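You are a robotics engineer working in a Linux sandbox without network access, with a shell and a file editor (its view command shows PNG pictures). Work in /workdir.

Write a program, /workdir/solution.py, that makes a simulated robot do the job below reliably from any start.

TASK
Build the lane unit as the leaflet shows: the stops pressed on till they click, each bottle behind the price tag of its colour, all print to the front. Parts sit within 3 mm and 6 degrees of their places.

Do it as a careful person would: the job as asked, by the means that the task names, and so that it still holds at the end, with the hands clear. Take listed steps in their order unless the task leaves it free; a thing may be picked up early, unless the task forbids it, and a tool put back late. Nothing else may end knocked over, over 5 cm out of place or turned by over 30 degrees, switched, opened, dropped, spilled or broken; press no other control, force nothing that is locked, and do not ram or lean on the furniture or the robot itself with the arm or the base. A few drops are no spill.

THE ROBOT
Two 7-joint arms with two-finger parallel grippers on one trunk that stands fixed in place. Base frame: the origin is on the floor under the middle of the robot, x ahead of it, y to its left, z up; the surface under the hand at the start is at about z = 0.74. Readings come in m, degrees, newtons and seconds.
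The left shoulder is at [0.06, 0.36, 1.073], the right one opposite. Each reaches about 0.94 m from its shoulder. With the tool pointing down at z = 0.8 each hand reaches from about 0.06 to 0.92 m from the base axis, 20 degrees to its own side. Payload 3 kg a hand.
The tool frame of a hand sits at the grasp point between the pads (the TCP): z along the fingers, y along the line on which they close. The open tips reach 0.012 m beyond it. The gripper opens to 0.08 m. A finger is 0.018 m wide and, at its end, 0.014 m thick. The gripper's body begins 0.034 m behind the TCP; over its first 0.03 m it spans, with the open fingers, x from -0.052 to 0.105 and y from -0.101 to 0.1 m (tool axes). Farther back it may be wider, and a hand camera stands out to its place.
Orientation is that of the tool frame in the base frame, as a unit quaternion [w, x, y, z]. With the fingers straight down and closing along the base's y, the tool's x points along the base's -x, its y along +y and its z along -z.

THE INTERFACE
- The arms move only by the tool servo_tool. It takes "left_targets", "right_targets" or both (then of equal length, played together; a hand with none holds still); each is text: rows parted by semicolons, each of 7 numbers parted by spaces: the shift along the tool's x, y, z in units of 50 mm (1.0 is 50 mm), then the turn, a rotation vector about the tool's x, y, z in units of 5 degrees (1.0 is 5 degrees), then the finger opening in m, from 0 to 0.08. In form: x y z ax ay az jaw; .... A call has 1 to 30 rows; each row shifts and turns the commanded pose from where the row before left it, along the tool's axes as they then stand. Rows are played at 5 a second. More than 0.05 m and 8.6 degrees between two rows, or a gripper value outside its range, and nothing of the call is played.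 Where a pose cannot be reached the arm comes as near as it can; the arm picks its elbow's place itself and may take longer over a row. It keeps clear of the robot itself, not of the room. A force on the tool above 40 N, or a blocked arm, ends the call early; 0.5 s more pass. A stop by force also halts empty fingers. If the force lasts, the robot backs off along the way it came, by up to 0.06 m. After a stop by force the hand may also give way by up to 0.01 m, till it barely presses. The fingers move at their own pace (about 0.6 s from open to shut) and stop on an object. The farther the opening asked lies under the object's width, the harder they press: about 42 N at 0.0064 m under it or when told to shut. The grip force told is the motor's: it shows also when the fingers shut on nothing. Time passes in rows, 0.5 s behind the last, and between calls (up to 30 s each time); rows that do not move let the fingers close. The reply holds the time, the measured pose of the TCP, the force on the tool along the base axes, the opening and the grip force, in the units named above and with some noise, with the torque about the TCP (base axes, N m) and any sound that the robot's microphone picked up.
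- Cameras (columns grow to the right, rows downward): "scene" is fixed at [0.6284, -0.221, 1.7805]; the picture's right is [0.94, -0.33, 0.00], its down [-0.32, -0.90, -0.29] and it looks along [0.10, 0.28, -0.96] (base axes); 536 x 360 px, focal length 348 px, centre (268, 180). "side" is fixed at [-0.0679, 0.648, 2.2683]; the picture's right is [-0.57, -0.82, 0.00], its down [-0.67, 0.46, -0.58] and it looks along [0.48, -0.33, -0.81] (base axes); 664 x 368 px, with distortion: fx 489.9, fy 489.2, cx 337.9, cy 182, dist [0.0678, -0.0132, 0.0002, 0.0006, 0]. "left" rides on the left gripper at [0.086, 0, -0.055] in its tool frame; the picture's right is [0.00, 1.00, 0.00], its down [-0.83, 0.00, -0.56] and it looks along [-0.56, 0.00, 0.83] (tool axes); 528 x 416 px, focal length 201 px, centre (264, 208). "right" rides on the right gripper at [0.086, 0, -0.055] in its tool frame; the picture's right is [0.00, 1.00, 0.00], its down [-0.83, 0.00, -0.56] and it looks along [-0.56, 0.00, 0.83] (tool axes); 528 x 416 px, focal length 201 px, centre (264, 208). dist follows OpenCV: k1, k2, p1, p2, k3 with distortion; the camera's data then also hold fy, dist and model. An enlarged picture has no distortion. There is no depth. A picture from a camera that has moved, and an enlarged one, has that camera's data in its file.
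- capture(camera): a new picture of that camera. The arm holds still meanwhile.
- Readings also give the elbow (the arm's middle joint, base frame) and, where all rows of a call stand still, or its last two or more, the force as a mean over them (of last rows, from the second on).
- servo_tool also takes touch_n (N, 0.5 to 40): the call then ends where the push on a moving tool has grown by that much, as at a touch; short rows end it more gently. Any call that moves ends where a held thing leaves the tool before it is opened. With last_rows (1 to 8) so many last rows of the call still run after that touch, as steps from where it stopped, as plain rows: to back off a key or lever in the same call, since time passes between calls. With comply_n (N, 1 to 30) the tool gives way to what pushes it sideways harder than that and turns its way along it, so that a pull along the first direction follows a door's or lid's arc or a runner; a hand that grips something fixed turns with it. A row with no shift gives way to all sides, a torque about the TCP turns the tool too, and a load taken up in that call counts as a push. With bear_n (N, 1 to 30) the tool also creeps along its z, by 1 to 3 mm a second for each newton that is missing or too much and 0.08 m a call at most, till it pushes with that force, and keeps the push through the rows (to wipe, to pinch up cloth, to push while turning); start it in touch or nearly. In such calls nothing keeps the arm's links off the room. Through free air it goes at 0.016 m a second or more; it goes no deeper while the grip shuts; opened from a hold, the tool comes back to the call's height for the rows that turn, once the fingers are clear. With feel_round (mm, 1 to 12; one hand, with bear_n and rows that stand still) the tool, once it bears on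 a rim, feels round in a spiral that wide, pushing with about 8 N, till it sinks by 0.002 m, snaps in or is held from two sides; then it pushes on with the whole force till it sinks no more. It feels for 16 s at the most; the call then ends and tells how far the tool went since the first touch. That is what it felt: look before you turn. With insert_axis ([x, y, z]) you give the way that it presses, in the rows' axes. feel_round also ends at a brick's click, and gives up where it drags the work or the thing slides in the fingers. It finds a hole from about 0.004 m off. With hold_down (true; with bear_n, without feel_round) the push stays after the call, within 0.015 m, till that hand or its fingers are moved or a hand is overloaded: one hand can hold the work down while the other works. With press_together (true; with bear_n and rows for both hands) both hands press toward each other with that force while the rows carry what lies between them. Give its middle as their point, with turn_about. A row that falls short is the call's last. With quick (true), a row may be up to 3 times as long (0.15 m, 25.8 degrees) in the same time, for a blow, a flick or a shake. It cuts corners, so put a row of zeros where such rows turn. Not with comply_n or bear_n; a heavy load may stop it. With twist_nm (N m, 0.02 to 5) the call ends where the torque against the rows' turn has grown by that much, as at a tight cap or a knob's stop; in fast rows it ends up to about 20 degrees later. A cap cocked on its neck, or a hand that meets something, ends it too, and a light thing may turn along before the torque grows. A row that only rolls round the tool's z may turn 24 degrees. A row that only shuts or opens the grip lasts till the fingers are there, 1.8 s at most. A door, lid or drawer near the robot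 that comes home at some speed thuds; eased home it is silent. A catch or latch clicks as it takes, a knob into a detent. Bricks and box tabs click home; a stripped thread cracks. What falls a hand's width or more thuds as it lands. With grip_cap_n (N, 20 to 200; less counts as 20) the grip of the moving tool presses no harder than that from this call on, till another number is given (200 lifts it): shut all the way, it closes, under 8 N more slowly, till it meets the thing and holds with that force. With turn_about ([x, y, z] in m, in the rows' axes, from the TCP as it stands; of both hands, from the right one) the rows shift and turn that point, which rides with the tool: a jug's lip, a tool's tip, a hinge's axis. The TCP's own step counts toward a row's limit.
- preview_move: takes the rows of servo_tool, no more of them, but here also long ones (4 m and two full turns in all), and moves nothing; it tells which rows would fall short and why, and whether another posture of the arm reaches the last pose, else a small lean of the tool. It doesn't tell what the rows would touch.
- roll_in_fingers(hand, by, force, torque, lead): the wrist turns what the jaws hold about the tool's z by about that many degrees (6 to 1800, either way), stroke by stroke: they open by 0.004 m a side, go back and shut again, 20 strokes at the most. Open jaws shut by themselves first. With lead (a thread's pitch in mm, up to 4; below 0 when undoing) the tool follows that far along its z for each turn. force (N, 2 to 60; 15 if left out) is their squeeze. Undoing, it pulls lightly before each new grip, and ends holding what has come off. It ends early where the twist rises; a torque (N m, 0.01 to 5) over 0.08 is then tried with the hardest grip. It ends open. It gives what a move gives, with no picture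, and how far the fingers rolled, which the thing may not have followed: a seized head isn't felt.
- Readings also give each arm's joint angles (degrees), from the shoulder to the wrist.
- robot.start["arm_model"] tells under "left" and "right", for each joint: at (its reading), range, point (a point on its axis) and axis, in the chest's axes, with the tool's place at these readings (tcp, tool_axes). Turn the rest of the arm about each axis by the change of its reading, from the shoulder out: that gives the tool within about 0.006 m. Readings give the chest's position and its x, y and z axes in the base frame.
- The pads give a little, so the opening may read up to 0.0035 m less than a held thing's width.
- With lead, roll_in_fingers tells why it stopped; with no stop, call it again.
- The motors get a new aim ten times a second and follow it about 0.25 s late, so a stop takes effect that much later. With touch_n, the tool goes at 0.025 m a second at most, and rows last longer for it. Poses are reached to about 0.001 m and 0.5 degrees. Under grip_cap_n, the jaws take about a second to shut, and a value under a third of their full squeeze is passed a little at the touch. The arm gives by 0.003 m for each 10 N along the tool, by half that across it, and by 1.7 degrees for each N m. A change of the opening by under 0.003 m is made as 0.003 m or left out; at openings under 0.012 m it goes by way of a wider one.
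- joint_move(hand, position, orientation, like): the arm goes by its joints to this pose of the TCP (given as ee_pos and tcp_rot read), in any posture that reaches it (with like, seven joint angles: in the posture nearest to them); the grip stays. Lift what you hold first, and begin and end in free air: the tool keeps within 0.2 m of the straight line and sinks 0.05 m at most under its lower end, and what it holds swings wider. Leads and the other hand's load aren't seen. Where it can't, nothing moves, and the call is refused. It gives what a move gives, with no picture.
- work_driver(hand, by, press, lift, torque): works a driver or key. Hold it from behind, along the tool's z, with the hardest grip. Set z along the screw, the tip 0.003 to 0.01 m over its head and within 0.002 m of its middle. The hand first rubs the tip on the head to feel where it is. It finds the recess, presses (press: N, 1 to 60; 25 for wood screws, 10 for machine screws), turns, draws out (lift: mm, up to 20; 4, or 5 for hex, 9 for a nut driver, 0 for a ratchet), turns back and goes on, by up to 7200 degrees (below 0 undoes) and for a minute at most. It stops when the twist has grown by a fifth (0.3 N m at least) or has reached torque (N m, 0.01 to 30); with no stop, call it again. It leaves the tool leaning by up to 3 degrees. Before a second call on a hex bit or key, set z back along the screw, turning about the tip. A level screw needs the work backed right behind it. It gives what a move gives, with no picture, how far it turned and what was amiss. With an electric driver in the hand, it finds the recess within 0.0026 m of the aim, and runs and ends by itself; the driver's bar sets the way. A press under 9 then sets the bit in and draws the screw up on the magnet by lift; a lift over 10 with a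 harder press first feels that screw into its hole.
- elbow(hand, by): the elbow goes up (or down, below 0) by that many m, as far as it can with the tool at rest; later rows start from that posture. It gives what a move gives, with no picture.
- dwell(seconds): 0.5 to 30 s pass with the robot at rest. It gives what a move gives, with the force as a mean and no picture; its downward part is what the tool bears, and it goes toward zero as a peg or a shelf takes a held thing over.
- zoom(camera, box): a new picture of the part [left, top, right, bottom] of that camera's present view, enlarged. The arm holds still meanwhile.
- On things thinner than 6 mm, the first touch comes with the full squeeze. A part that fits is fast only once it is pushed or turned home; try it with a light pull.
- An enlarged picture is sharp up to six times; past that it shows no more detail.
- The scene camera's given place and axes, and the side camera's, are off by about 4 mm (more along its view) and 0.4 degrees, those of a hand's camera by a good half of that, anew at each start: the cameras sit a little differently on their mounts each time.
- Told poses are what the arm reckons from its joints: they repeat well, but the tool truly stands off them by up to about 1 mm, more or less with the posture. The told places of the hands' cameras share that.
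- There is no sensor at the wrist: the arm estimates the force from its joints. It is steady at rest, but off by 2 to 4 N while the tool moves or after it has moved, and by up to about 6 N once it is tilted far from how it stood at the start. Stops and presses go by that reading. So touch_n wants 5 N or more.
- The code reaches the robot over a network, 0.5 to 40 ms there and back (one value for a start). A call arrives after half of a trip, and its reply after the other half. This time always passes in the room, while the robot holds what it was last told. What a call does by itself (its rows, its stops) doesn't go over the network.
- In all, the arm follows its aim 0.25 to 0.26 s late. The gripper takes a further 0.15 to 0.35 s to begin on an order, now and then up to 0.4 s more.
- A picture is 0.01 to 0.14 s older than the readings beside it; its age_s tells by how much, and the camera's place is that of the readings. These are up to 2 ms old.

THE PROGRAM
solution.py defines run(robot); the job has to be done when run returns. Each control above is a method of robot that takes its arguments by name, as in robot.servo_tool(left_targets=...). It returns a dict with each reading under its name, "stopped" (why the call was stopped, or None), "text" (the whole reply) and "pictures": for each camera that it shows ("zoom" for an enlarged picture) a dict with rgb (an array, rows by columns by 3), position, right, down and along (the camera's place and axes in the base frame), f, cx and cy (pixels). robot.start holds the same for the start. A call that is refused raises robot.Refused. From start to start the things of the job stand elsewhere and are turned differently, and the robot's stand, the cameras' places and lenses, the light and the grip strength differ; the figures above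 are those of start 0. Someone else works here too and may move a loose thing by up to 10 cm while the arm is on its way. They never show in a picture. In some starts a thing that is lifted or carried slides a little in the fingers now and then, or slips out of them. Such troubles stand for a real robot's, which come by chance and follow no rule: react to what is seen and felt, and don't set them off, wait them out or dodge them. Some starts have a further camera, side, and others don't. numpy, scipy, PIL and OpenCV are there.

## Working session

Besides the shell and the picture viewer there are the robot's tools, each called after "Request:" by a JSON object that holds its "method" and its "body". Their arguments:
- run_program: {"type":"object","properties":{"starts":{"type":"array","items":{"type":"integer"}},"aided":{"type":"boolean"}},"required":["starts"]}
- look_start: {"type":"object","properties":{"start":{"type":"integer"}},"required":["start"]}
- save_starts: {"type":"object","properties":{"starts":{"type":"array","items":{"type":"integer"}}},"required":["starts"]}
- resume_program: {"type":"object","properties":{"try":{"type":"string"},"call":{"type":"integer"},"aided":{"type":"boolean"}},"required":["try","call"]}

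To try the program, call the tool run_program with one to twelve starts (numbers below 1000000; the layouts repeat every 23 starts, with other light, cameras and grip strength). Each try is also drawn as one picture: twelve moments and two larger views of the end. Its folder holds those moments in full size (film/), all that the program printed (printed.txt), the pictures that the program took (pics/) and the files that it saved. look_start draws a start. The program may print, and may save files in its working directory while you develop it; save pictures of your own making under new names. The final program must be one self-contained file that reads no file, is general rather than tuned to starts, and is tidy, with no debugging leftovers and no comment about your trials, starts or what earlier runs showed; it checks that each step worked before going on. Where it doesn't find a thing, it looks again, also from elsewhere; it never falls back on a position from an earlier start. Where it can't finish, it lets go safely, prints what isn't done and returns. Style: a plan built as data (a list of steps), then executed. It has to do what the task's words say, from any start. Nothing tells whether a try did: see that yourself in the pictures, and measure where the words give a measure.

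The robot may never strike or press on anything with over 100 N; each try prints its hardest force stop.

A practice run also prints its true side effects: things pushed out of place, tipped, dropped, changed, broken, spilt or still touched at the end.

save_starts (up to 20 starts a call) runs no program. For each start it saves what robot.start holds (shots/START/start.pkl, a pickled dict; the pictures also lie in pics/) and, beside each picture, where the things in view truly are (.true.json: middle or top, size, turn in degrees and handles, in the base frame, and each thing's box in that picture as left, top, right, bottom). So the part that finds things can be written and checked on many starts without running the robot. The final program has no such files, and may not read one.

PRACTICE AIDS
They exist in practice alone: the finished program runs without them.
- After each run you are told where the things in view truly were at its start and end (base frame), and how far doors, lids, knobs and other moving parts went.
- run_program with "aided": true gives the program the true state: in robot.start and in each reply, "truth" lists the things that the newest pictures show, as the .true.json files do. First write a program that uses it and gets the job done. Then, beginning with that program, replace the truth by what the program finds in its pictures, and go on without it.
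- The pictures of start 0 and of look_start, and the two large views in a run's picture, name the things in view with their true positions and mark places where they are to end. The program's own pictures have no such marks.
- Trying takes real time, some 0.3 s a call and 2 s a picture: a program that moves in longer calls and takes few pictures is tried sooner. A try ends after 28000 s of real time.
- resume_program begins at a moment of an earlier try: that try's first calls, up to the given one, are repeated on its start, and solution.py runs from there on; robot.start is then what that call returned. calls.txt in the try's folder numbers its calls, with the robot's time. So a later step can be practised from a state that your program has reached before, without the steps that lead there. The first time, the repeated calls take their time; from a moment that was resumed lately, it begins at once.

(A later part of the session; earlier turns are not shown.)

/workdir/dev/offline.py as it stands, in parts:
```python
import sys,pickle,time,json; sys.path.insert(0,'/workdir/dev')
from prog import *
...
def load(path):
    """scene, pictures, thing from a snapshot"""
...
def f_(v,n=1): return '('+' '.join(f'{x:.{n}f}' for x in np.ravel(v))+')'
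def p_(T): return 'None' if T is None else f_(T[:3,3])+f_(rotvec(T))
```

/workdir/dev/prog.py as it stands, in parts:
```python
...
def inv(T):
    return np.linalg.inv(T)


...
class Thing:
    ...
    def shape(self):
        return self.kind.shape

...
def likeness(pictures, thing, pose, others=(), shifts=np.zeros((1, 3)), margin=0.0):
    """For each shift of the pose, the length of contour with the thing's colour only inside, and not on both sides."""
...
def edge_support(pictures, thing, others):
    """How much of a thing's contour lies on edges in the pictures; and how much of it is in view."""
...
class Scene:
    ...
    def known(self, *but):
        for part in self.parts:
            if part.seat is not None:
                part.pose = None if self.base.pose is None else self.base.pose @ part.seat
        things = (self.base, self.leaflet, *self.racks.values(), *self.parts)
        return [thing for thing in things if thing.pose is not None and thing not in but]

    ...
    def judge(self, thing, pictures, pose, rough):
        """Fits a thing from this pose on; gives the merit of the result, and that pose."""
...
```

View /tmp/m.png

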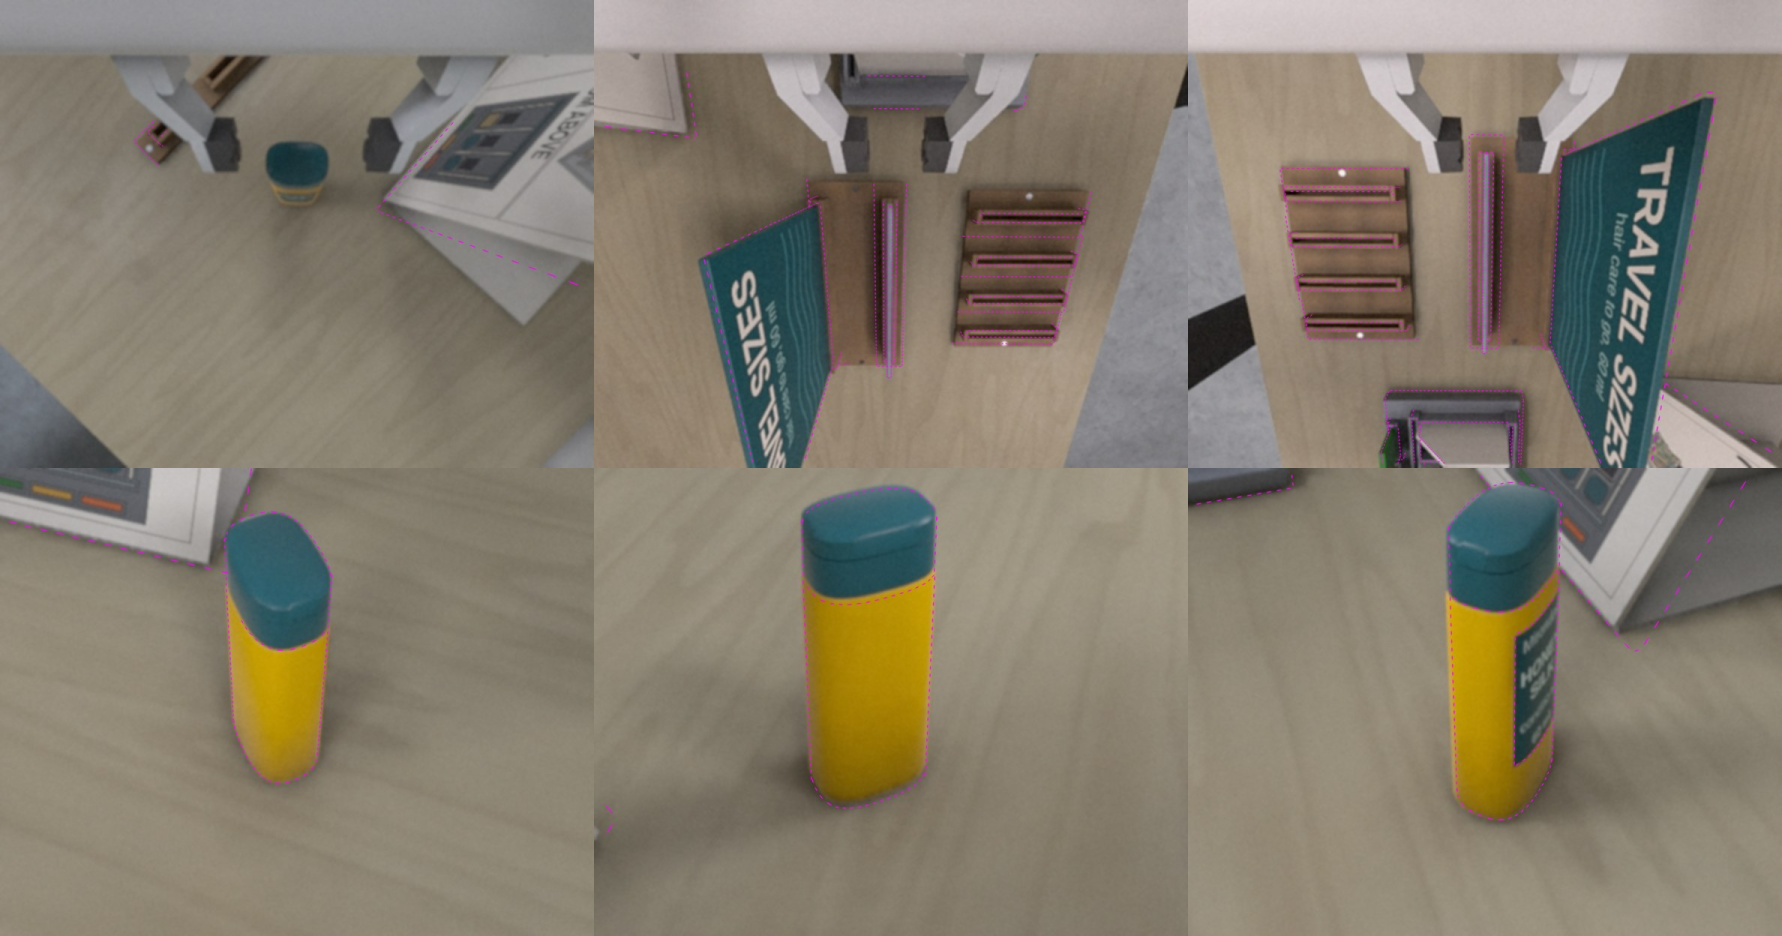

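```bash
cd /workdir && cat > /tmp/t36.py <<'EOF'
import sys; sys.path.insert(0,'/workdir/dev')
from offline import *
for f in ['027_start54/s471_check','027_start54/s496_check','027_start41/s409_check','027_start41/s417_check','027_start41/s423_check']:
    S,pics,t=load(f'/workdir/runs/{f}.pkl'); b=t.pose
    print(f,p_(b),'edge',f_(edge_support(pics,t,S.known(t))),'like',f_(likeness(pics,t,t.pose,S.known(t))),'need',2.5*t.shape.extent)
    for rough in (False,True):
        m,p=S.judge(t,pics,b,rough); print('   ',rough,f'{m:.1f}',p_(inv(b)@p),'edge',f_(edge_support(pics,t,S.known(t))),'like',f_(likeness(pics,t,t.pose,S.known(t))))
EOF
python3 /tmp/t36.py; W=210 dev/lg 027_start53 | grep -v preview | sed -n '20,75p'
```

```text
027_start54/s471_check (880.1 -324.7 740.0)(0.0 -0.0 134.2) edge (37.7 310.3) like (4.5 206.7) need 139.85948207800146
    False -50.1 (0.6 0.8 -0.0)(-0.0 -0.0 -1.5) edge (48.5 310.3) like (6.5 206.9)
    True -51.1 (0.6 0.7 -0.0)(-0.0 -0.0 -1.7) edge (47.2 310.3) like (5.8 206.9)
027_start54/s496_check (879.0 -324.1 740.0)(0.0 0.0 134.3) edge (51.1 310.3) like (2.0 207.0) need 139.85948207800146
    False -48.1 (-0.5 -0.1 -0.0)(-0.0 -0.0 -2.2) edge (57.1 310.3) like (1.9 207.0)
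    True -48.2 (-0.5 -0.0 -0.0)(-0.0 -0.0 -2.0) edge (56.8 310.3) like (1.9 207.0)
027_start41/s409_check (800.8 379.7 746.0)(-0.0 -0.0 0.0) edge (85.9 412.0) like (78.6 303.1) need 229.51034835057
    False 245.6 (1.4 2.3 0.0)(0.0 -0.0 0.1) edge (392.9 412.0) like (342.2 400.9)
    True 252.1 (1.4 3.5 -0.0)(-0.0 -0.0 0.1) edge (395.5 412.0) like (352.2 399.6)
027_start41/s417_check (802.3 383.2 746.0)(-0.0 -0.0 0.1) edge (14.2 236.0) like (10.3 228.0) need 229.51034835057
    False 224.8 (-1.9 0.0 0.0)(-0.0 -0.0 -0.5) edge (341.3 368.0) like (327.1 361.4)
    True 235.8 (-2.0 -4.5 -0.0)(0.0 -0.0 -0.5) edge (354.3 368.0) like (337.2 364.8)
027_start41/s423_check (800.3 378.7 746.0)(-0.0 -0.0 -0.4) edge (61.8 232.0) like (32.9 225.0) need 229.51034835057
    False 236.6 (1.8 0.3 0.0)(-0.0 -0.0 0.4) edge (397.0 412.0) like (318.5 395.8)
    True 256.3 (1.8 5.3 0.0)(0.0 0.0 0.4) edge (398.0 412.0) like (357.1 396.7)
[14] ===== right stop 291s
[14] ROUTE stop/black right 1 (-13 0 54) w34 lean10 r475 q(-12 29 45) -> lean10 r670 q(-6 55 31) final 0s
[19] check stop/black sup 0.81 e 0.96 len 4.9 moved (1.0 -0.9 -0.0)(-0.0 -0.0 -1.5) 
[19] check stop/black sup 0.77 e 0.70 len 6.5 moved (0.0 0.6 1.1)(0.7 -0.0 -0.0) 
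[19] check stop/black sup 0.92 e 0.97 len 5.2 moved (1.3 -0.4 0.0)(0.0 0.0 0.0) 
[23]   felt False part on base (-140.0 -219.0 20.5)(-0.1 -0.2 -13.1) from (-140.2 -218.3 0.0)(0.0 0.0 -13.1)
[26]   felt False part on base (8.5 -56.3 32.8)(0.0 0.1 -0.2) from (7.9 -55.7 55.7)(0.0 0.1 -0.1)
[29] register True sup 0.77 e 0.79 len 17.5 (764.6 49.9 740.3)(-0.0 0.0 -0.1) ['(-0.81 0.29 -1.46 0.09 -0.03 0.01)'] 
[29] in_hand stop/black sup 0.75 e 0.70 len 5.8 slid (0.6 -0.1 -0.4)(-0.1 -0.1 -0.6) on base (7.5 -55.4 33.3)(0.0 -0.1 0.4) 
[31]   felt False part on base (8.6 -56.6 25.1)(-0.1 -0.0 -0.1) from (8.7 -56.0 33.2)(-0.0 -0.0 0.4)
[39]   felt True part on base (9.1 -55.9 15.6)(-0.2 -0.2 -0.2) from (8.5 -56.1 25.8)(0.1 0.1 0.3)
[40]   felt True part on base (9.5 -55.8 15.5)(-0.3 -0.6 -0.3) from (9.1 -55.9 15.6)(-0.2 -0.2 -0.2)
[41]   felt True part on base (9.3 -55.6 14.3)(0.1 -0.6 -0.3) from (9.5 -55.8 15.5)(-0.3 -0.6 -0.3)
[43] ===== middle stop 345s
[43] ROUTE stop/black right 8 (-13 0 57) w34 lean20 r476 q(-36 26 80) -> lean20 r673 q(-15 47 41) final 0s
[48] check stop/black sup 0.73 e 0.71 len 5.9 moved (0.0 0.2 -1.1)(-0.1 -0.0 -0.0) 
[48] check stop/black sup 0.79 e 0.97 len 5.0 moved (-1.3 -0.1 -0.0)(-0.0 -0.0 0.3) 
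[55]   felt False part on base (-108.6 -288.2 20.0)(0.1 -0.4 -32.1) from (-108.9 -287.8 -0.4)(0.0 -0.0 -32.1)
[58]   felt False part on base (8.1 0.3 33.7)(0.1 0.1 0.1) from (8.7 0.8 56.7)(0.1 0.1 0.1)
[61] register True sup 0.75 e 0.77 len 17.5 (764.6 50.0 740.4)(0.0 0.0 -0.1) ['(-0.26 0.39 -1.61 0.09 -0.11 0.05)'] 
[61] in_hand stop/black sup 0.47 e 0.37 len 7.9 slid (6.9 0.4 9.7)(-1.2 39.4 -1.0) on base (-34.0 1.0 26.9)(1.0 39.4 1.4) 
[62] ROUTE stop/black right 3 (-18 -0 68) w34 - -> lean31 r633 q(-33 67 -57) via 1s
[67]   felt True part on base (-129.3 -35.4 43.2)(-90.7 52.8 90.5) from (-129.0 -36.2 48.9)(-90.9 52.4 90.5)
[69] ROUTE stop/black right 13 (-13 0 54) w34 lean50 r663 q(-46 83 -52) -> lean40 r642 q(-51 27 75) final 0s
[72] check stop/black sup 0.53 e 0.50 len 4.4 moved (-0.0 -4.6 7.3)(2.9 -0.0 -0.0) 
[80]   felt False part on base (-129.3 -27.5 34.8)(-88.2 54.8 88.5) from (-128.9 -26.9 14.5)(-88.6 54.4 88.5)
[85]   felt False part on base (8.7 -0.0 32.6)(-0.0 -0.0 -0.2) from (8.4 0.6 57.7)(0.0 -0.2 0.4)
[88] register True sup 0.75 e 0.77 len 15.7 (764.6 49.9 740.3)(-0.0 0.0 -0.0) ['(-0.69 0.28 -1.76 0.05 -0.02 0.09)'] 
[88] in_hand stop/black sup 0.79 e 0.72 len 4.4 slid (-7.8 0.1 -9.6)(1.1 0.1 0.4) on base (8.7 -0.8 45.1)(-0.5 -0.0 -1.2) 
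[89] ROUTE stop/black right 40 (-13 0 42) w34 - -> lean40 r517 q(104 19 -127) via 1s
[91] TROUBLE the part slipped out of the fingers
[92] ===== left stop 415s
[103] find stop/black sup 0.72 e 0.66 len 18.6 (672.7 104.7 755.0)(1.1 -90.0 1.1)   5s 
[103] ROUTE stop/black left 38 (10 0 15) w30 lean25 r513 q(46 15 70) -> lean50 r628 q(41 84 -42) via 2s
[106] check stop/black sup 0.92 e 0.87 len 6.3 moved (-0.0 -0.2 -0.4)(-0.1 0.0 -0.0) 
[112]   felt False part on base (-91.4 53.8 34.4)(1.3 -90.1 0.9) from (-91.6 54.5 14.7)(1.1 -90.0 1.1)
[115]   felt True part on base (-144.2 30.5 3.8)(-13.2 -10.9 -99.0) from (-144.3 30.5 34.0)(-13.2 -11.0 -99.2)
[117] ROUTE stop/black left 1 (-13 0 54) w34 lean0 r537 q(-0 45 -75) -> lean0 r660 q(-0 64 20) final 0s
[120] check stop/black sup 0.68 e 0.93 len 5.2 moved (11.4 0.4 -0.0)(-0.0 -0.0 1.6) 
[120] ROUTE stop/black left 1 (-13 0 54) w34 lean0 r541 q(-0 45 -73) -> lean0 r660 q(-0 64 20) final 0s
[123] check stop/black sup 0.72 e 0.94 len 5.2 moved (0.5 -1.0 -0.0)(-0.0 -0.0 -2.2) 
[127]   felt False part on base (-144.7 26.4 19.5)(0.4 -0.3 -100.3) from (-145.4 26.6 -0.4)(0.0 -0.0 -100.3)
[132]   felt False part on base (8.4 56.4 32.7)(0.2 0.3 -0.2) from (8.1 56.5 57.4)(-0.3 0.1 0.4)
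[135] register True sup 0.78 e 0.78 len 16.0 (764.6 50.0 739.7)(0.0 0.0 -0.0) ['(-0.33 -0.04 -0.57 0.00 0.02 -0.07)'] 
[135] in_hand stop/black sup 0.80 e 0.72 len 5.9 slid (-0.3 0.1 -0.1)(0.5 -0.5 -0.0) on base (9.5 56.1 32.9)(-0.2 -0.2 -0.2) 
[137]   felt False part on base (9.2 56.4 25.2)(0.1 0.1 0.3) from (8.6 55.3 33.0)(-0.3 -0.2 -0.2)
[146]   felt True part on base (8.7 55.9 16.0)(-0.2 -0.0 -0.3) from (8.0 55.6 25.1)(-0.2 -0.0 -0.3)
[147]   felt True part on base (9.7 55.3 14.5)(-0.3 -0.3 -0.2) from (8.7 55.9 16.0)(-0.2 -0.0 -0.3)
[149] ===== middle stop 491s
[149] ROUTE stop/black right 46 (10 0 15) w30 lean35 r558 q(28 70 -145) -> lean47 r641 q(-19 98 -22) via 6s
[154] check stop/black sup 0.72 e 0.85 len 6.8 moved (0.0 -0.9 0.3)(0.0 -0.0 0.0) 
[158]   felt False part on base (-152.3 -341.7 35.5)(94.0 -48.9 94.2) from (-151.8 -341.7 15.3)(94.2 -49.0 94.2)
[161]   felt True part on base (-143.8 -370.6 2.0)(2.9 -7.7 39.9) from (-143.9 -369.9 32.1)(3.0 -7.8 40.4)
[163] ROUTE stop/black right 9 (-13 0 57) w34 lean20 r421 q(45 18 -82) -> lean20 r673 q(-14 47 41) final 0s
[168] check stop/black sup 0.95 e 0.98 len 5.2 moved (6.4 0.3 -0.0)(0.0 -0.0 -0.1) 
[172]   felt False part on base (-142.1 -369.1 20.0)(-0.5 0.0 39.8) from (-142.3 -369.0 0.3)(-0.0 -0.0 39.9)
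```

```bash
cd /workdir && W=190 dev/lg 027_start53 | grep -v preview | grep -v felt | sed -n '58,125p'; python3 - <<'EOF'
import cv2,numpy as np,glob
a=[cv2.imread(f) for f in ['runs/027_start53/o061_hand.jpg','runs/027_start53/o088_hand.jpg']]
cv2.imwrite('/tmp/m.png',np.vstack(a))
EOF
```

```text
[203] find stop/black sup 0.54 e 0.55 len 13.3 (773.3 50.7 753.8)(0.5 -0.1 0.4)  ODD 5s 
[203] ROUTE stop/black left 8 (-13 0 57) w34 lean5 r665 q(3 60 26) -> lean5 r665 q(2 60 25) final 0s
[208] check stop/black sup 0.70 e 0.63 len 3.7 moved (-9.5 2.6 19.0)(1.8 -6.4 1.3) 
[208] ROUTE stop/black left 5 (-13 0 57) w34 lean12 r634 q(10 50 33) -> lean5 r665 q(2 60 25) final 0s
[211] check stop/black sup 0.66 e 0.56 len 3.8 moved (1.1 -0.2 -7.8)(0.6 7.2 1.6) 
[226] register False sup 0.21 e 0.22 len 14.5 (769.6 50.0 740.0)(0.0 0.0 -0.1) [] 
[230] find base/slate sup 0.32 e 0.28 len 10.3 (880.6 100.6 740.0)(-0.0 0.0 82.0)   1s 
[230] ROUTE stop/black left 48 (-13 0 57) w34 - -> lean5 r536 q(4 40 34) via 1s
[232] TROUBLE the part slipped out of the fingers
[233] ===== middle stop 608s
[246] find stop/black sup 0.36 e 0.28 len 10.4 (685.3 -20.0 764.4)(-85.1 44.2 34.2)  ODD 10s 
[261] find stop/black sup 0.44 e 0.41 len 12.9 (620.5 -15.8 740.0)(0.0 0.0 177.0)   12s 
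[267] find stop/black sup 0.45 e 0.35 len 15.6 (687.6 -18.0 760.8)(-83.4 41.5 36.6)  ODD 13s 
[282] find stop/black sup 0.46 e 0.42 len 14.1 (621.5 -6.7 740.0)(0.0 -0.0 176.6)   10s 
[288] find stop/black sup 0.47 e 0.34 len 19.4 (689.6 106.6 764.0)(88.4 74.2 -50.7)  ODD 17s 
[299] find stop/black sup 0.51 e 0.45 len 13.1 (623.6 48.9 740.0)(-0.0 0.0 176.2)   16s 
[299] ROUTE stop/black left 48 (-13 0 54) w34 lean5 r588 q(-2 56 23) -> lean5 r581 q(5 54 -45) via 2s
[304] find stop/black sup 0.34 e 0.37 len 6.0 (631.5 80.7 755.0)(67.6 -70.4 67.6)   1s 
[304] check stop/black LOST moved None 
[317] find stop/black sup 0.40 e 0.29 len 12.3 (691.7 53.2 759.1)(87.9 36.9 -34.8)  ODD 17s 
[332] find stop/black sup 0.48 e 0.39 len 13.2 (623.5 49.8 740.0)(-0.0 -0.0 176.8)   11s 
[338] find stop/black sup 0.45 e 0.34 len 16.8 (688.9 47.6 762.5)(91.6 44.7 -31.6)  ODD 20s 
[353] find stop/black sup 0.51 e 0.44 len 12.2 (623.5 50.1 740.0)(0.0 -0.0 176.4)   10s 
[353] ROUTE stop/black left 48 (-13 0 54) w34 lean5 r587 q(-2 56 23) -> lean5 r581 q(5 54 -45) via 2s
[358] find stop/black sup 0.34 e 0.32 len 5.2 (629.7 51.6 755.0)(-71.0 -68.2 -71.0)   2s 
[358] check stop/black LOST moved None 
[371] find stop/black LOST None UNFACED  19s 
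[377] find stop/black sup 0.41 e 0.32 len 17.0 (693.9 37.8 740.0)(-0.0 0.0 -4.4)   17s 
[392] find stop/black sup 0.45 e 0.38 len 13.4 (622.7 30.5 740.0)(-0.0 -0.0 176.1)   16s 
[398] find stop/black sup 0.46 e 0.36 len 19.8 (693.4 100.4 761.9)(89.8 36.7 -32.5)  ODD 19s 
[409] find stop/black sup 0.53 e 0.46 len 13.3 (623.8 50.6 740.0)(0.0 0.0 176.7)   18s 
[409] ROUTE stop/black left 48 (-13 0 54) w34 lean5 r587 q(-2 56 23) -> lean5 r581 q(5 54 -45) via 3s
[414] find stop/black LOST None UNFACED  2s 
[414] check stop/black LOST moved None 
[420] joint_move left (-18 2 9 122 -1 56 -9) None
[420] SWING left (-85 10 78 122 -12 56 -1)(599.8 450.6 1029.8)(0.4 179.9 -0.4) (-18 2 9 122 -1 56 -9)
[428] find stop/black sup 0.30 e 0.34 len 19.0 (634.6 135.3 755.0)(68.4 -69.9 68.4)   26s 
[439] find stop/black sup 0.44 e 0.32 len 11.0 (665.6 27.5 755.0)(-71.1 -68.1 -71.1)   31s 
[447] find stop/black sup 0.42 e 0.31 len 17.6 (684.0 -9.8 760.5)(-82.1 57.7 41.5)  ODD 22s 
[462] find stop/black sup 0.45 e 0.40 len 14.6 (623.3 46.8 740.0)(0.0 -0.0 176.0)   12s 
[468] find stop/black sup 0.49 e 0.37 len 18.9 (687.4 104.7 765.7)(90.5 72.4 -41.4)  ODD 9s 
[479] find stop/black sup 0.44 e 0.40 len 13.8 (623.9 51.3 740.0)(0.0 -0.0 175.9)   10s 
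[485] find stop/black sup 0.46 e 0.36 len 19.2 (687.3 36.7 764.9)(94.3 53.3 -32.2)  ODD 11s 
[498] find stop/black sup 0.51 e 0.46 len 11.4 (623.0 46.2 740.0)(0.0 0.0 176.4)   10s 
[498] ROUTE stop/black left 48 (-13 0 54) w34 lean5 r589 q(-2 57 23) -> lean5 r581 q(5 54 -45) via 1s
[503] find stop/black sup 0.38 e 0.34 len 5.9 (628.6 16.6 755.0)(-71.1 -68.1 -71.1)   2s 
[503] check stop/black LOST moved None 
[509] joint_move left (-15 2 6 122 -0 56 -9) None
[509] SWING left (-89 18 84 121 -20 59 5)(598.9 450.3 1030.3)(0.2 -179.8 0.2) (-15 2 6 122 -0 56 -9)
[517] find stop/black LOST None UNFACED  6s 
[523] find stop/black sup 0.42 e 0.31 len 17.5 (682.7 -20.9 762.9)(-80.1 53.2 45.7)  ODD 8s 
[538] find stop/black sup 0.52 e 0.47 len 12.5 (623.0 47.3 740.0)(0.0 0.0 176.0)   7s 
[538] ROUTE stop/black left 48 (-13 0 54) w34 lean5 r588 q(-2 57 23) -> lean5 r581 q(5 54 -45) via 1s
[543] find stop/black LOST None UNFACED  1s 
[543] check stop/black LOST moved None 
[556] find stop/black LOST None UNFACED  7s 
[562] find stop/black sup 0.45 e 0.32 len 17.2 (687.4 30.2 764.1)(88.8 41.5 -36.2)  ODD 11s 
[577] find stop/black sup 0.43 e 0.38 len 15.2 (621.8 7.6 740.0)(0.0 0.0 176.0)   8s 
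[583] find stop/black sup 0.50 e 0.36 len 19.5 (687.1 107.3 766.3)(90.4 71.4 -41.3)  ODD 9s 
[594] find stop/black sup 0.48 e 0.44 len 12.4 (623.5 46.5 740.0)(-0.0 -0.0 176.4)   9s 
[600] find stop/black sup 0.46 e 0.36 len 18.5 (687.9 37.5 764.1)(91.9 50.4 -35.4)  ODD 7s 
[613] find stop/black sup 0.46 e 0.40 len 14.7 (622.2 8.9 740.0)(-0.0 0.0 176.2)   7s 
[619] find stop/black sup 0.45 e 0.36 len 16.7 (687.3 5.5 758.8)(-81.1 59.8 51.4)  ODD 7s 
[632] find stop/black sup 0.50 e 0.45 len 13.7 (621.9 9.1 740.0)(0.0 -0.0 176.6)   7s 
[632] ROUTE stop/black left 48 (-13 0 54) w34 lean5 r606 q(-3 59 26) -> lean5 r603 q(4 57 -43) via 1s
[637] find stop/black sup 0.38 e 0.33 len 6.1 (630.6 79.2 755.0)(69.6 -69.1 69.6)   2s 
[637] check stop/black LOST moved None 
[643] joint_move left (-21 2 11 122 -1 56 -9) None
```

View /tmp/m.png

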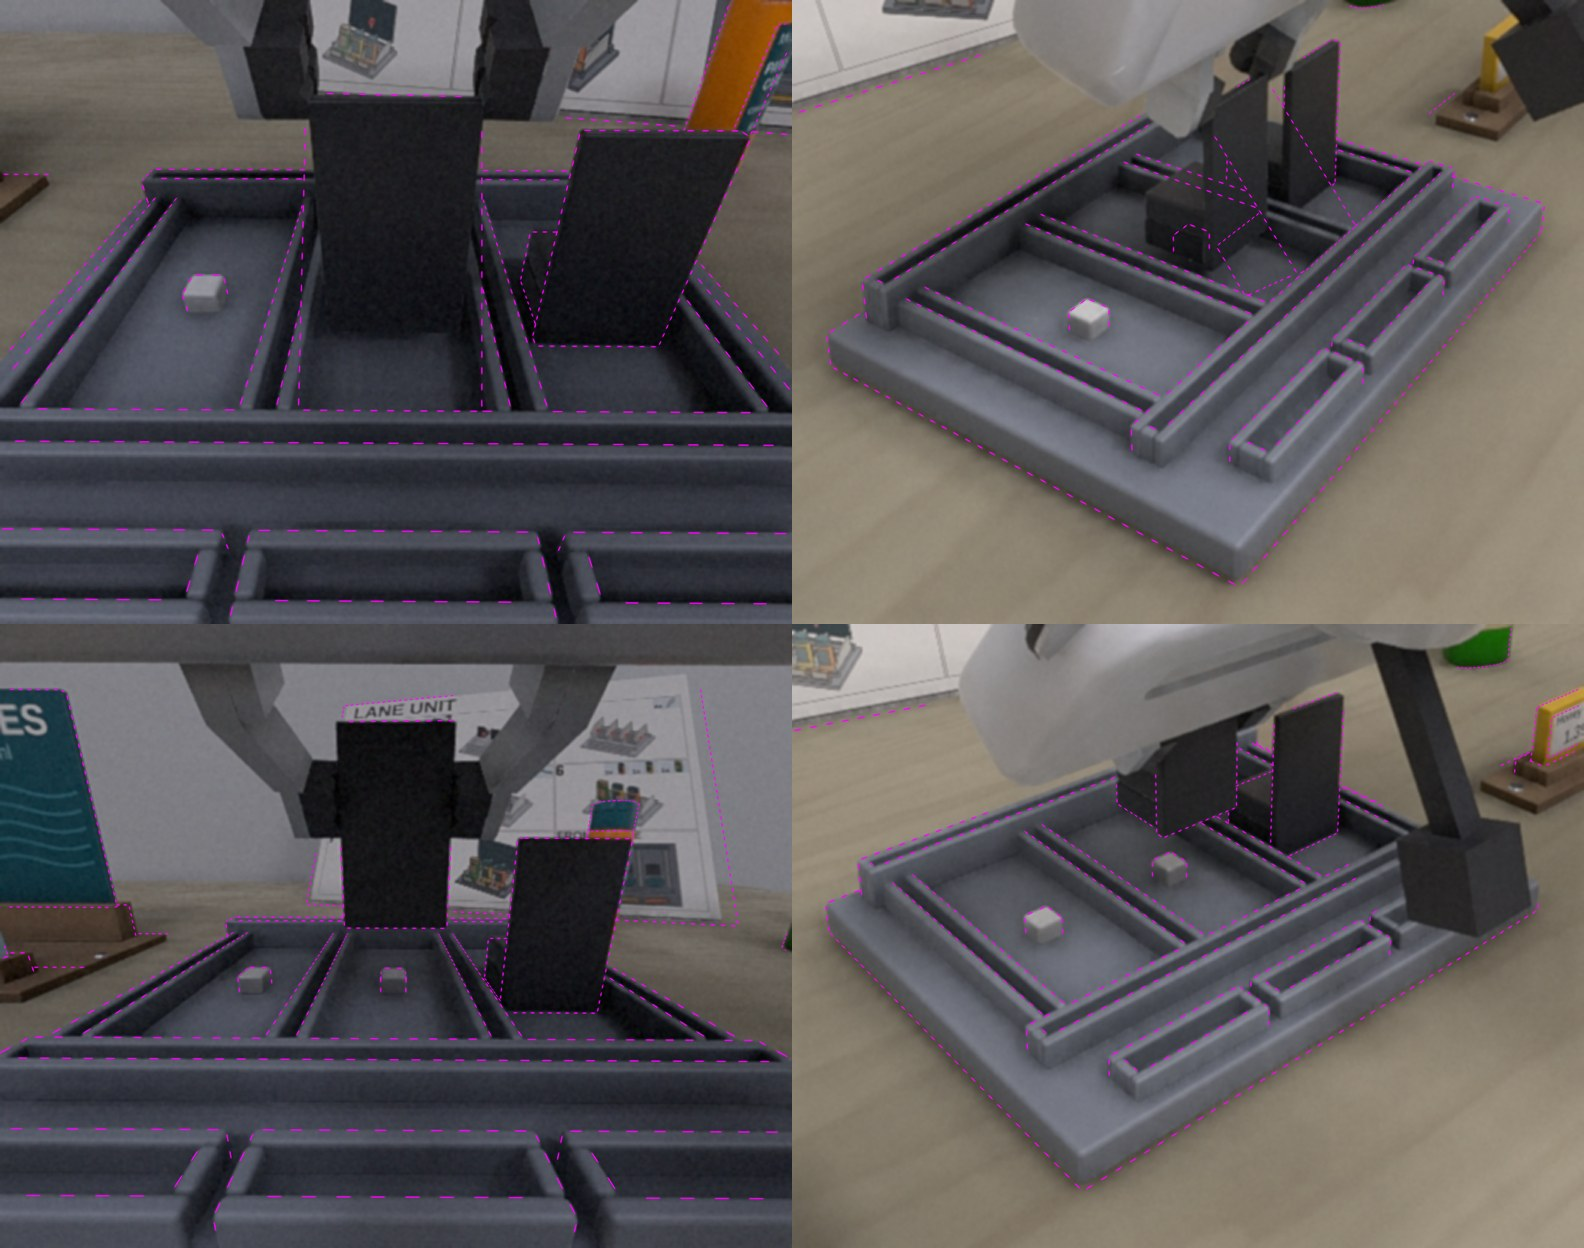

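```bash
cd /workdir && W=230 dev/lg 027_start53 174 232 | grep -v preview
```

```text
[174]     r t=265.0 16  (759.7 50.1 856.7) F (0.4 -1.1 0.3) op 33.4 j (49 58 -26) 
[175]     r t=266.7 6 {'touch_n': 8} (759.7 50.1 829.1) F (-0.1 -1.5 0.5) op 33.8 j (49 62 -25) 
[175]   felt False part on base (8.0 -0.0 32.3)(-0.1 0.0 -0.3) from (8.5 0.5 60.1)(0.3 -0.4 0.2)
[176] TROUBLE the part slipped out of the fingers
[177]     r t=268.1 13 {'touch_n': 15} (759.8 50.1 829.8) F (0.2 -1.9 0.6) op 0.0 j (48 62 -25) stopped in row 1 (right hand): the held thing left the tool
[177] ===== middle stop 538s
[179]     r t=273.3 22  (600.3 -450.1 1029.7) F (0.0 0.1 1.1) op 0.0 j (32 3 -42) 
[181]     l t=275.9 10  (730.1 100.8 949.9) F (-1.6 -0.4 0.9) op 42.0 j (27 33 -8) 
[184]     l t=279.5 15  (599.5 450.9 1029.6) F (-0.7 -1.2 -0.9) op 42.0 j (14 2 -24) 
[186]     r t=283.4 16  (728.8 -1.2 949.6) F (0.3 0.3 0.1) op 0.0 j (42 42 -19) 
[189]     r t=287.6 17  (602.1 -451.9 1029.5) F (-0.8 -0.6 1.4) op 0.0 j (32 4 -43) 
[191]     l t=291.3 15  (707.5 50.3 950.0) F (-1.9 0.2 -0.6) op 42.0 j (36 33 -12) 
[192] find stop/black sup 0.49 e 0.41 len 10.3 (773.8 50.5 753.5)(0.3 -0.6 -0.0)  ODD 3s 
[194]     l t=295.6 6  (710.8 27.7 974.2) F (-1.5 -0.4 0.1) op 42.0 j (41 35 -16) 
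[197]     l t=299.4 16  (750.3 113.1 974.0) F (-1.5 -0.9 1.1) op 42.0 j (15 35 4) 
[200]     l t=302.6 13  (600.2 450.2 1029.4) F (-1.2 -0.2 0.6) op 42.0 j (4 2 -14) 
[202]     r t=306.4 16  (751.4 -12.6 973.3) F (0.3 -0.7 -0.1) op 0.0 j (37 45 -18) 
[203] find stop/black sup 0.54 e 0.55 len 13.3 (773.3 50.7 753.8)(0.5 -0.1 0.4)  ODD 5s 
[203] ROUTE stop/black left 8 (-13 0 57) w34 lean5 r665 q(3 60 26) -> lean5 r665 q(2 60 25) final 0s
[205]     r t=313.4 16  (600.6 -450.7 1031.0) F (0.9 0.5 0.4) op 0.0 j (32 3 -42) 
[207]     l t=317.7 18  (761.2 50.2 868.8) F (-0.3 -2.2 0.2) op 42.0 j (26 50 -2) 
[208] check stop/black sup 0.70 e 0.63 len 3.7 moved (-9.5 2.6 19.0)(1.8 -6.4 1.3) 
[208] ROUTE stop/black left 5 (-13 0 57) w34 lean12 r634 q(10 50 33) -> lean5 r665 q(2 60 25) final 0s
[210]     l t=319.3 3  (744.4 48.3 873.5) F (-0.5 -0.6 0.2) op 42.0 j (30 45 -6) 
[211] check stop/black sup 0.66 e 0.56 len 3.8 moved (1.1 -0.2 -7.8)(0.6 7.2 1.6) 
[212]     l t=320.4 1  (752.9 47.8 867.0) F (-1.2 -1.3 -0.2) op 42.0 j (28 50 -4) 
[213]     l t=322.8 9 {'touch_n': 7} (753.4 49.8 821.4) F (-0.6 -0.1 0.0) op 42.0 j (28 55 -4) 
[214]     l t=323.6 1  (754.0 50.3 822.2) F (-1.2 -0.2 0.5) op 42.0 j (28 55 -4) 
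[215]     l t=324.3 1  (753.0 50.0 822.6) F (-0.9 -0.6 -0.2) op 42.0 j (28 55 -4) 
[216]     l t=325.1 1  (753.8 49.7 822.0) F (-1.8 -0.3 -0.7) op 42.0 j (28 55 -4) 
[217]     l t=326.7 1  (754.3 49.0 822.1) F (1.3 -2.2 0.8) op 32.9 j (28 55 -4) 
[218]     l t=328.4 6 {'touch_n': 18} (754.1 49.7 849.7) F (-0.2 -1.4 -15.8) op 32.9 j (28 52 -4) 
[218]   felt False part on base (1.4 3.4 52.8)(2.9 1.0 3.4) from (1.2 3.3 25.4)(2.8 0.6 3.6)
[220]     l t=329.6 3  (760.3 50.3 854.0) F (-1.3 -0.1 -16.2) op 32.9 j (26 51 -2) 
[222]     r t=332.6 12  (639.6 -136.2 968.4) F (0.4 -0.2 -0.1) op 0.0 j (47 14 -26) 
[223]     l t=334.1 5 {'touch_n': 8} (761.2 50.5 829.2) F (-0.8 -1.3 -13.8) op 32.9 j (25 54 -2) 
[223]   felt False part on base (9.7 0.6 32.5)(0.1 -0.1 -0.2) from (8.3 -0.5 57.4)(-0.0 -0.2 0.4)
[226] register False sup 0.21 e 0.22 len 14.5 (769.6 50.0 740.0)(0.0 0.0 -0.1) [] 
[227]     l t=338.5 7  (761.2 50.6 919.5) F (-1.2 -0.9 -15.7) op 32.9 j (25 46 -2) 
[229]     r t=341.3 11  (602.5 -198.1 1015.4) F (-0.5 1.3 0.1) op 0.0 j (56 1 -39) 
[230] find base/slate sup 0.32 e 0.28 len 10.3 (880.6 100.6 740.0)(-0.0 0.0 82.0)   1s 
[230] ROUTE stop/black left 48 (-13 0 57) w34 - -> lean5 r536 q(4 40 34) via 1s
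[232]     l t=345.5 9  (623.4 40.1 829.9) F (-0.2 -0.8 -0.3) op 0.0 j (32 34 -2) stopped in row 8 (left hand): the held thing left the tool
[232] TROUBLE the part slipped out of the fingers
```

```bash
cd /workdir && W=190 dev/lg 027_start60 | grep -v preview | grep -v felt | grep -n -E 'find bottle|check bottle|bottle' | sed -n '1,60p' | cut -d: -f2-; grep -h 'find base' runs/02[4-7]*/log.txt | awk '{print $5}' | sort | tr '\n' ' '
```

```text
[14] find bottle/orange sup 0.57 e 0.56 len 23.4 (791.1 -210.0 740.0)(-0.0 0.0 2.8)   25s 
[14] find bottle/yellow sup 0.58 e 0.58 len 28.2 (842.4 -233.0 740.0)(0.0 0.0 -27.5)   21s 
[14] find bottle/green sup 0.61 e 0.49 len 20.4 (938.9 -150.3 740.0)(0.0 0.0 134.1)   22s 
[44] check bottle/orange sup 0.69 e 0.80 len 5.6 moved (2.2 -0.9 -0.0)(0.0 -0.0 2.8) 
[44] check bottle/yellow sup 0.34 e 0.67 len 1.5 moved (0.0 0.0 0.0)(0.0 0.0 0.0) 
[70] check bottle/orange sup 0.64 e 0.61 len 6.9 moved (-3.6 1.2 -0.0)(-0.0 -0.0 -6.2) 
[205] check bottle/orange sup 0.68 e 0.72 len 8.1 moved (2.2 0.3 -0.0)(0.0 0.0 1.9) 
[205] check bottle/yellow sup 0.78 e 0.81 len 4.6 moved (0.1 -0.3 0.0)(0.0 -0.0 -2.3) 
[228] check bottle/orange sup 0.75 e 0.69 len 7.5 moved (-0.0 -0.2 -0.0)(-0.0 -0.0 0.2) 
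[228] check bottle/yellow sup 0.79 e 0.71 len 4.6 moved (-0.3 0.1 -0.0)(0.0 -0.0 1.1) 
[269] check bottle/orange sup 0.56 e 0.60 len 6.7 moved (0.7 -0.1 -0.0)(0.0 -0.0 0.3) 
[269] check bottle/yellow sup 0.70 e 0.65 len 6.0 moved (1.5 0.0 0.0)(-0.0 -0.0 -1.0) 
[269] check bottle/green sup 0.88 e 0.86 len 3.2 moved (-1.2 -0.9 0.0)(0.0 0.0 2.8) 
[344] ===== orange bottle 812s
[344] ROUTE bottle/orange right 1 (0 0 90) w38 lean10 r628 q(-2 49 12) -> lean10 r652 q(-6 55 32) final 0s
[349] check bottle/yellow sup 0.80 e 0.76 len 4.3 moved (-0.2 0.1 0.0)(0.0 0.0 -0.5) 
[349] check bottle/green sup 0.81 e 0.71 len 3.8 moved (1.2 1.5 -0.0)(-0.0 0.0 -1.5) 
[349] check bottle/orange sup 0.65 e 0.63 len 7.9 moved (-0.1 0.3 0.0)(0.0 -0.0 0.5) 
[362] in_hand bottle/orange sup 0.82 e 0.78 len 13.2 slid (-0.2 0.0 -0.1)(-0.5 0.3 -1.8) on base (-19.2 -56.5 85.3)(0.3 0.4 1.8) 
[374] sits bottle/orange True sup 0.60 e 0.53 len 11.3 ->  (-23.3 -55.9 14.2)(0.2 1.1 -1.2) 
[374] ===== yellow bottle 855s
[374] ROUTE bottle/yellow right 7 (0 0 90) w26 lean25 r660 q(27 50 -70) -> lean25 r671 q(27 58 -77) final 0s
[379] check bottle/green sup 0.63 e 0.58 len 3.6 moved (2.0 0.1 -0.0)(-0.0 -0.0 13.5) 
[379] check bottle/yellow sup 0.67 e 0.57 len 5.1 moved (0.5 0.7 -0.0)(-0.0 -0.0 0.2) 
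[389] in_hand bottle/yellow sup 0.71 e 0.70 len 10.8 slid (0.2 0.7 -0.2)(-1.1 0.1 -1.9) on base (-21.6 -1.0 83.6)(-0.2 0.4 2.2) 
[404] sits bottle/yellow True sup 0.47 e 0.42 len 6.6 ->  (-21.2 -2.5 14.4)(-0.9 0.1 0.7) 
[404] ===== green bottle 903s
[404] ROUTE bottle/green right 4 (-1 9 117) w0 lean50 r705 q(-47 32 -117) -> lean50 r613 q(-83 20 -79) DRAG (-80 -67) 1s
[409] find bottle/green sup 0.26 e 0.26 len 4.6 (940.6 -150.8 740.0)(0.0 -0.0 133.6) UNFACED  4s 
[409] check bottle/green sup 0.26 e 0.26 len 4.6 moved (-3.8 -0.7 0.0)(0.0 0.0 -15.2) 
[409] ROUTE bottle/green right 66 (0 6 97) w26 lean60 r709 q(69 30 97) -> lean60 r511 q(-71 66 -41) via 3s
[412] find bottle/green sup 0.45 e 0.35 len 4.8 (943.7 -147.1 740.0)(0.0 -0.0 138.8) UNFACED  1s 
[412] check bottle/green sup 0.45 e 0.35 len 4.8 moved (0.5 -4.8 0.0)(-0.0 0.0 5.2) 
[453] ROUTE bottle/green right 81 (0 7 96) w26 lean70 r715 q(83 37 83) -> lean70 r519 q(-77 75 -36) via 2s
[456] find bottle/green sup 0.42 e 0.31 len 4.8 (943.8 -144.4 740.0)(-0.0 0.0 143.1) UNFACED  1s 
[456] check bottle/green sup 0.42 e 0.31 len 4.8 moved (1.7 -2.0 0.0)(0.0 0.0 4.3) 
[458] ROUTE bottle/green right 10 (-2 10 117) w0 lean50 r705 q(-30 21 -142) -> lean50 r604 q(-106 10 -66) DRAG (-99 -36) 1s
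[465] find bottle/green LOST None UNFACED  3s 
[465] check bottle/green LOST moved None 
[474] find bottle/green sup 0.67 e 0.57 len 16.7 (939.8 -150.7 740.0)(-0.0 0.0 138.2)   10s 
[474] ROUTE bottle/green right 69 (0 7 96) w26 lean65 r710 q(77 35 87) -> lean65 r515 q(-74 71 -38) via 5s
[479] find bottle/green sup 0.42 e 0.33 len 4.8 (944.4 -145.4 740.0)(-0.0 -0.0 135.2) UNFACED  2s 
[479] check bottle/green LOST moved None 
[492] find bottle/green sup 0.61 e 0.50 len 17.1 (939.8 -150.7 740.0)(-0.0 -0.0 138.4)   13s 
[498] find bottle/green sup 0.64 e 0.51 len 12.2 (939.2 -150.9 740.0)(-0.0 -0.0 139.7)   6s 
[498] ROUTE bottle/green right 71 (0 7 96) w26 lean65 r711 q(76 37 87) -> lean65 r515 q(-74 71 -38) via 5s
[507] find bottle/green sup 0.42 e 0.36 len 4.8 (943.8 -143.2 740.0)(-0.0 -0.0 147.7)   4s 
[507] check bottle/green LOST moved None 
[516] find bottle/green sup 0.60 e 0.50 len 17.0 (940.2 -150.6 740.0)(0.0 -0.0 137.3)   20s 
[522] find bottle/green sup 0.63 e 0.49 len 12.3 (939.5 -150.6 740.0)(-0.0 -0.0 139.2)   12s 
[522] ROUTE bottle/green right 71 (0 7 96) w26 lean65 r711 q(77 36 87) -> lean65 r515 q(-74 71 -38) via 6s
[531] find bottle/green sup 0.40 e 0.30 len 4.9 (940.0 -148.7 740.0)(-0.0 -0.0 136.9)   4s 
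[531] check bottle/green sup 0.40 e 0.30 len 4.9 moved (0.9 -1.8 -0.0)(-0.0 -0.0 -2.2) 
[561] ROUTE bottle/green left 6 (0 0 90) w26 lean0 r651 q(-0 64 -10) -> lean0 r640 q(-0 63 -70) final 0s
[566] find bottle/green sup 0.65 e 0.53 len 4.6 (626.5 -128.5 746.0)(-8.9 -2.5 39.1) UNFACED ODD 1s 
[566] check bottle/green LOST moved None 
[577] find bottle/green sup 0.56 e 0.50 len 20.6 (617.8 -119.3 740.0)(0.0 0.0 40.6)   9s 
[590] find bottle/green sup 0.48 e 0.40 len 21.7 (618.1 -119.5 740.0)(0.0 -0.0 39.8)   10s 
[590] ROUTE bottle/green left 6 (0 0 90) w26 lean0 r649 q(-0 64 -10) -> lean0 r640 q(-0 63 -70) final 0s
[595] find bottle/green sup 0.46 e 0.37 len 4.8 (624.7 -124.1 740.0)(0.0 -0.0 50.3) UNFACED  1s 
0.32 0.53 0.54 0.57 0.58 0.58 0.58 0.60 0.60 0.60 0.60 0.61 0.61 0.62 0.63 0.64 0.65 0.65 0.66 0.66 0.67 0.67 0.71 
```

```bash
cd /workdir && python3 - <<'EOF'
import cv2,numpy as np,glob
fs=['o409_find','o412_find','o479_find','o566_find','o595_find','o379_check']
a=[cv2.imread(f'runs/027_start60/{f}.jpg')[40:440,196:596] for f in fs]
a=[cv2.resize(x,None,fx=1.3,fy=1.3) for x in a]
cv2.imwrite('/tmp/m.png',np.vstack([np.hstack(a[:3]),np.hstack(a[3:])]))
EOF
W=190 dev/lg 027_start60 | grep -v preview | grep -v felt | awk '{n=substr($1,2)+0} n>=595' | cut -c1-130 | head -50
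```

```text
[595] find bottle/green sup 0.46 e 0.37 len 4.8 (624.7 -124.1 740.0)(0.0 -0.0 50.3) UNFACED  1s 
[595] check bottle/green LOST moved None 
[606] find bottle/green sup 0.59 e 0.54 len 20.7 (617.9 -119.4 740.0)(-0.0 -0.0 40.9)   5s 
[619] find bottle/green sup 0.46 e 0.36 len 21.7 (618.1 -119.5 740.0)(0.0 -0.0 39.2)   9s 
[625] find bottle/green sup 0.58 e 0.55 len 29.1 (617.7 -119.4 740.0)(0.0 0.0 41.3)   7s 
[638] find bottle/green sup 0.49 e 0.42 len 21.7 (617.9 -119.7 740.0)(-0.0 -0.0 40.0)   6s 
[644] find bottle/green sup 0.55 e 0.51 len 26.3 (617.9 -119.0 740.0)(-0.0 -0.0 38.9)   7s 
[657] find bottle/green sup 0.44 e 0.36 len 21.6 (617.8 -120.0 740.0)(0.0 -0.0 40.1)   5s 
[663] find bottle/green sup 0.62 e 0.58 len 21.1 (617.2 -119.0 740.0)(-0.0 0.0 41.1)   5s 
[676] find bottle/green sup 0.45 e 0.37 len 21.6 (617.9 -119.6 740.0)(-0.0 0.0 40.3)   5s 
[682] find bottle/green sup 0.58 e 0.56 len 18.8 (617.2 -118.9 740.0)(-0.0 -0.0 41.5)   6s 
[695] find bottle/green sup 0.47 e 0.40 len 21.5 (618.3 -119.3 740.0)(0.0 0.0 39.6)   5s 
[701] find bottle/green sup 0.57 e 0.53 len 20.6 (617.1 -119.2 740.0)(-0.0 -0.0 41.5)   7s 
[714] find bottle/green sup 0.47 e 0.40 len 21.6 (617.7 -119.8 740.0)(0.0 0.0 40.3)   6s 
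[714] TROUBLE the part is nowhere to be seen
[714] ===== green bottle 1424s
[723] find bottle/green sup 0.59 e 0.55 len 20.7 (617.8 -119.3 740.0)(0.0 0.0 40.9)   4s 
[736] find bottle/green sup 0.47 e 0.38 len 21.7 (618.0 -119.7 740.0)(0.0 -0.0 39.9)   6s 
[742] find bottle/green sup 0.59 e 0.57 len 29.1 (617.5 -119.4 740.0)(-0.0 0.0 41.0)   6s 
[748] joint_move right (-13 2 4 122 -0 56 -9) None
[748] SWING right (90 -16 -96 122 -19 58 4)(598.8 -451.0 1031.1)(0.0 179.8 -0.4) (-13 2 4 122 -0 56 -9)
[756] find bottle/green sup 0.47 e 0.39 len 21.7 (618.0 -119.9 740.0)(0.0 -0.0 40.1)   5s 
[762] find bottle/green sup 0.57 e 0.54 len 26.3 (617.8 -119.1 740.0)(0.0 0.0 38.3)   5s 
[775] find bottle/green sup 0.46 e 0.39 len 21.6 (617.7 -119.7 740.0)(0.0 -0.0 40.3)   4s 
[781] find bottle/green sup 0.63 e 0.59 len 21.1 (617.2 -118.8 740.0)(0.0 -0.0 41.2)   5s 
[794] find bottle/green sup 0.49 e 0.40 len 21.7 (618.1 -119.6 740.0)(-0.0 0.0 39.8)   5s 
[800] find bottle/green sup 0.59 e 0.58 len 19.0 (617.2 -118.8 740.0)(-0.0 0.0 41.2)   5s 
[813] find bottle/green sup 0.46 e 0.40 len 21.6 (617.8 -119.8 740.0)(0.0 -0.0 40.6)   7s 
[819] find bottle/green sup 0.57 e 0.53 len 20.5 (617.1 -119.3 740.0)(0.0 -0.0 41.6)   7s 
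[832] find bottle/green sup 0.46 e 0.39 len 21.6 (618.1 -119.5 740.0)(-0.0 0.0 40.4)   6s 
[832] TROUBLE the part is nowhere to be seen
[832] ===== green bottle 1612s
[841] find bottle/green sup 0.60 e 0.55 len 20.7 (617.9 -119.5 740.0)(0.0 -0.0 40.9)   6s 
[854] find bottle/green sup 0.49 e 0.41 len 21.7 (618.0 -119.4 740.0)(0.0 0.0 39.8)   5s 
[854] ROUTE bottle/green left 6 (0 0 90) w26 lean0 r649 q(-0 64 -10) -> lean0 r640 q(-0 63 -70) final 0s
[859] find bottle/green sup 0.46 e 0.36 len 4.8 (623.4 -123.6 740.0)(-0.0 0.0 38.6) UNFACED  1s 
[859] check bottle/green LOST moved None 
[870] find bottle/green sup 0.59 e 0.55 len 20.7 (618.0 -119.3 740.0)(-0.0 0.0 40.5)   7s 
[883] find bottle/green sup 0.48 e 0.41 len 21.6 (618.0 -119.8 740.0)(0.0 0.0 40.1)   7s 
[889] find bottle/green sup 0.60 e 0.59 len 29.1 (617.8 -119.4 740.0)(0.0 0.0 40.6)   10s 
[902] find bottle/green sup 0.48 e 0.39 len 21.7 (618.2 -119.8 740.0)(-0.0 -0.0 39.9)   5s 
[908] find bottle/green sup 0.59 e 0.57 len 26.3 (618.1 -119.2 740.0)(-0.0 0.0 38.5)   6s 
[921] find bottle/green sup 0.48 e 0.40 len 21.5 (618.5 -119.5 740.0)(-0.0 0.0 39.7)   5s 
[927] find bottle/green sup 0.63 e 0.59 len 21.2 (617.3 -118.9 740.0)(-0.0 0.0 41.6)   7s 
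[940] find bottle/green sup 0.48 e 0.40 len 21.7 (618.2 -119.5 740.0)(-0.0 -0.0 39.9)   5s 
[940] ROUTE bottle/green left 6 (0 0 90) w26 lean0 r649 q(-0 64 -9) -> lean0 r640 q(-0 63 -70) final 0s
[945] find bottle/green sup 0.47 e 0.37 len 4.8 (624.8 -124.3 740.0)(0.0 0.0 48.2)   1s 
[945] check bottle/green LOST moved None 
[956] find bottle/green sup 0.59 e 0.54 len 20.7 (617.7 -119.6 740.0)(0.0 -0.0 40.6)   5s 
[969] find bottle/green sup 0.47 e 0.40 len 21.7 (617.8 -119.9 740.0)(-0.0 -0.0 40.2)   5s 
```

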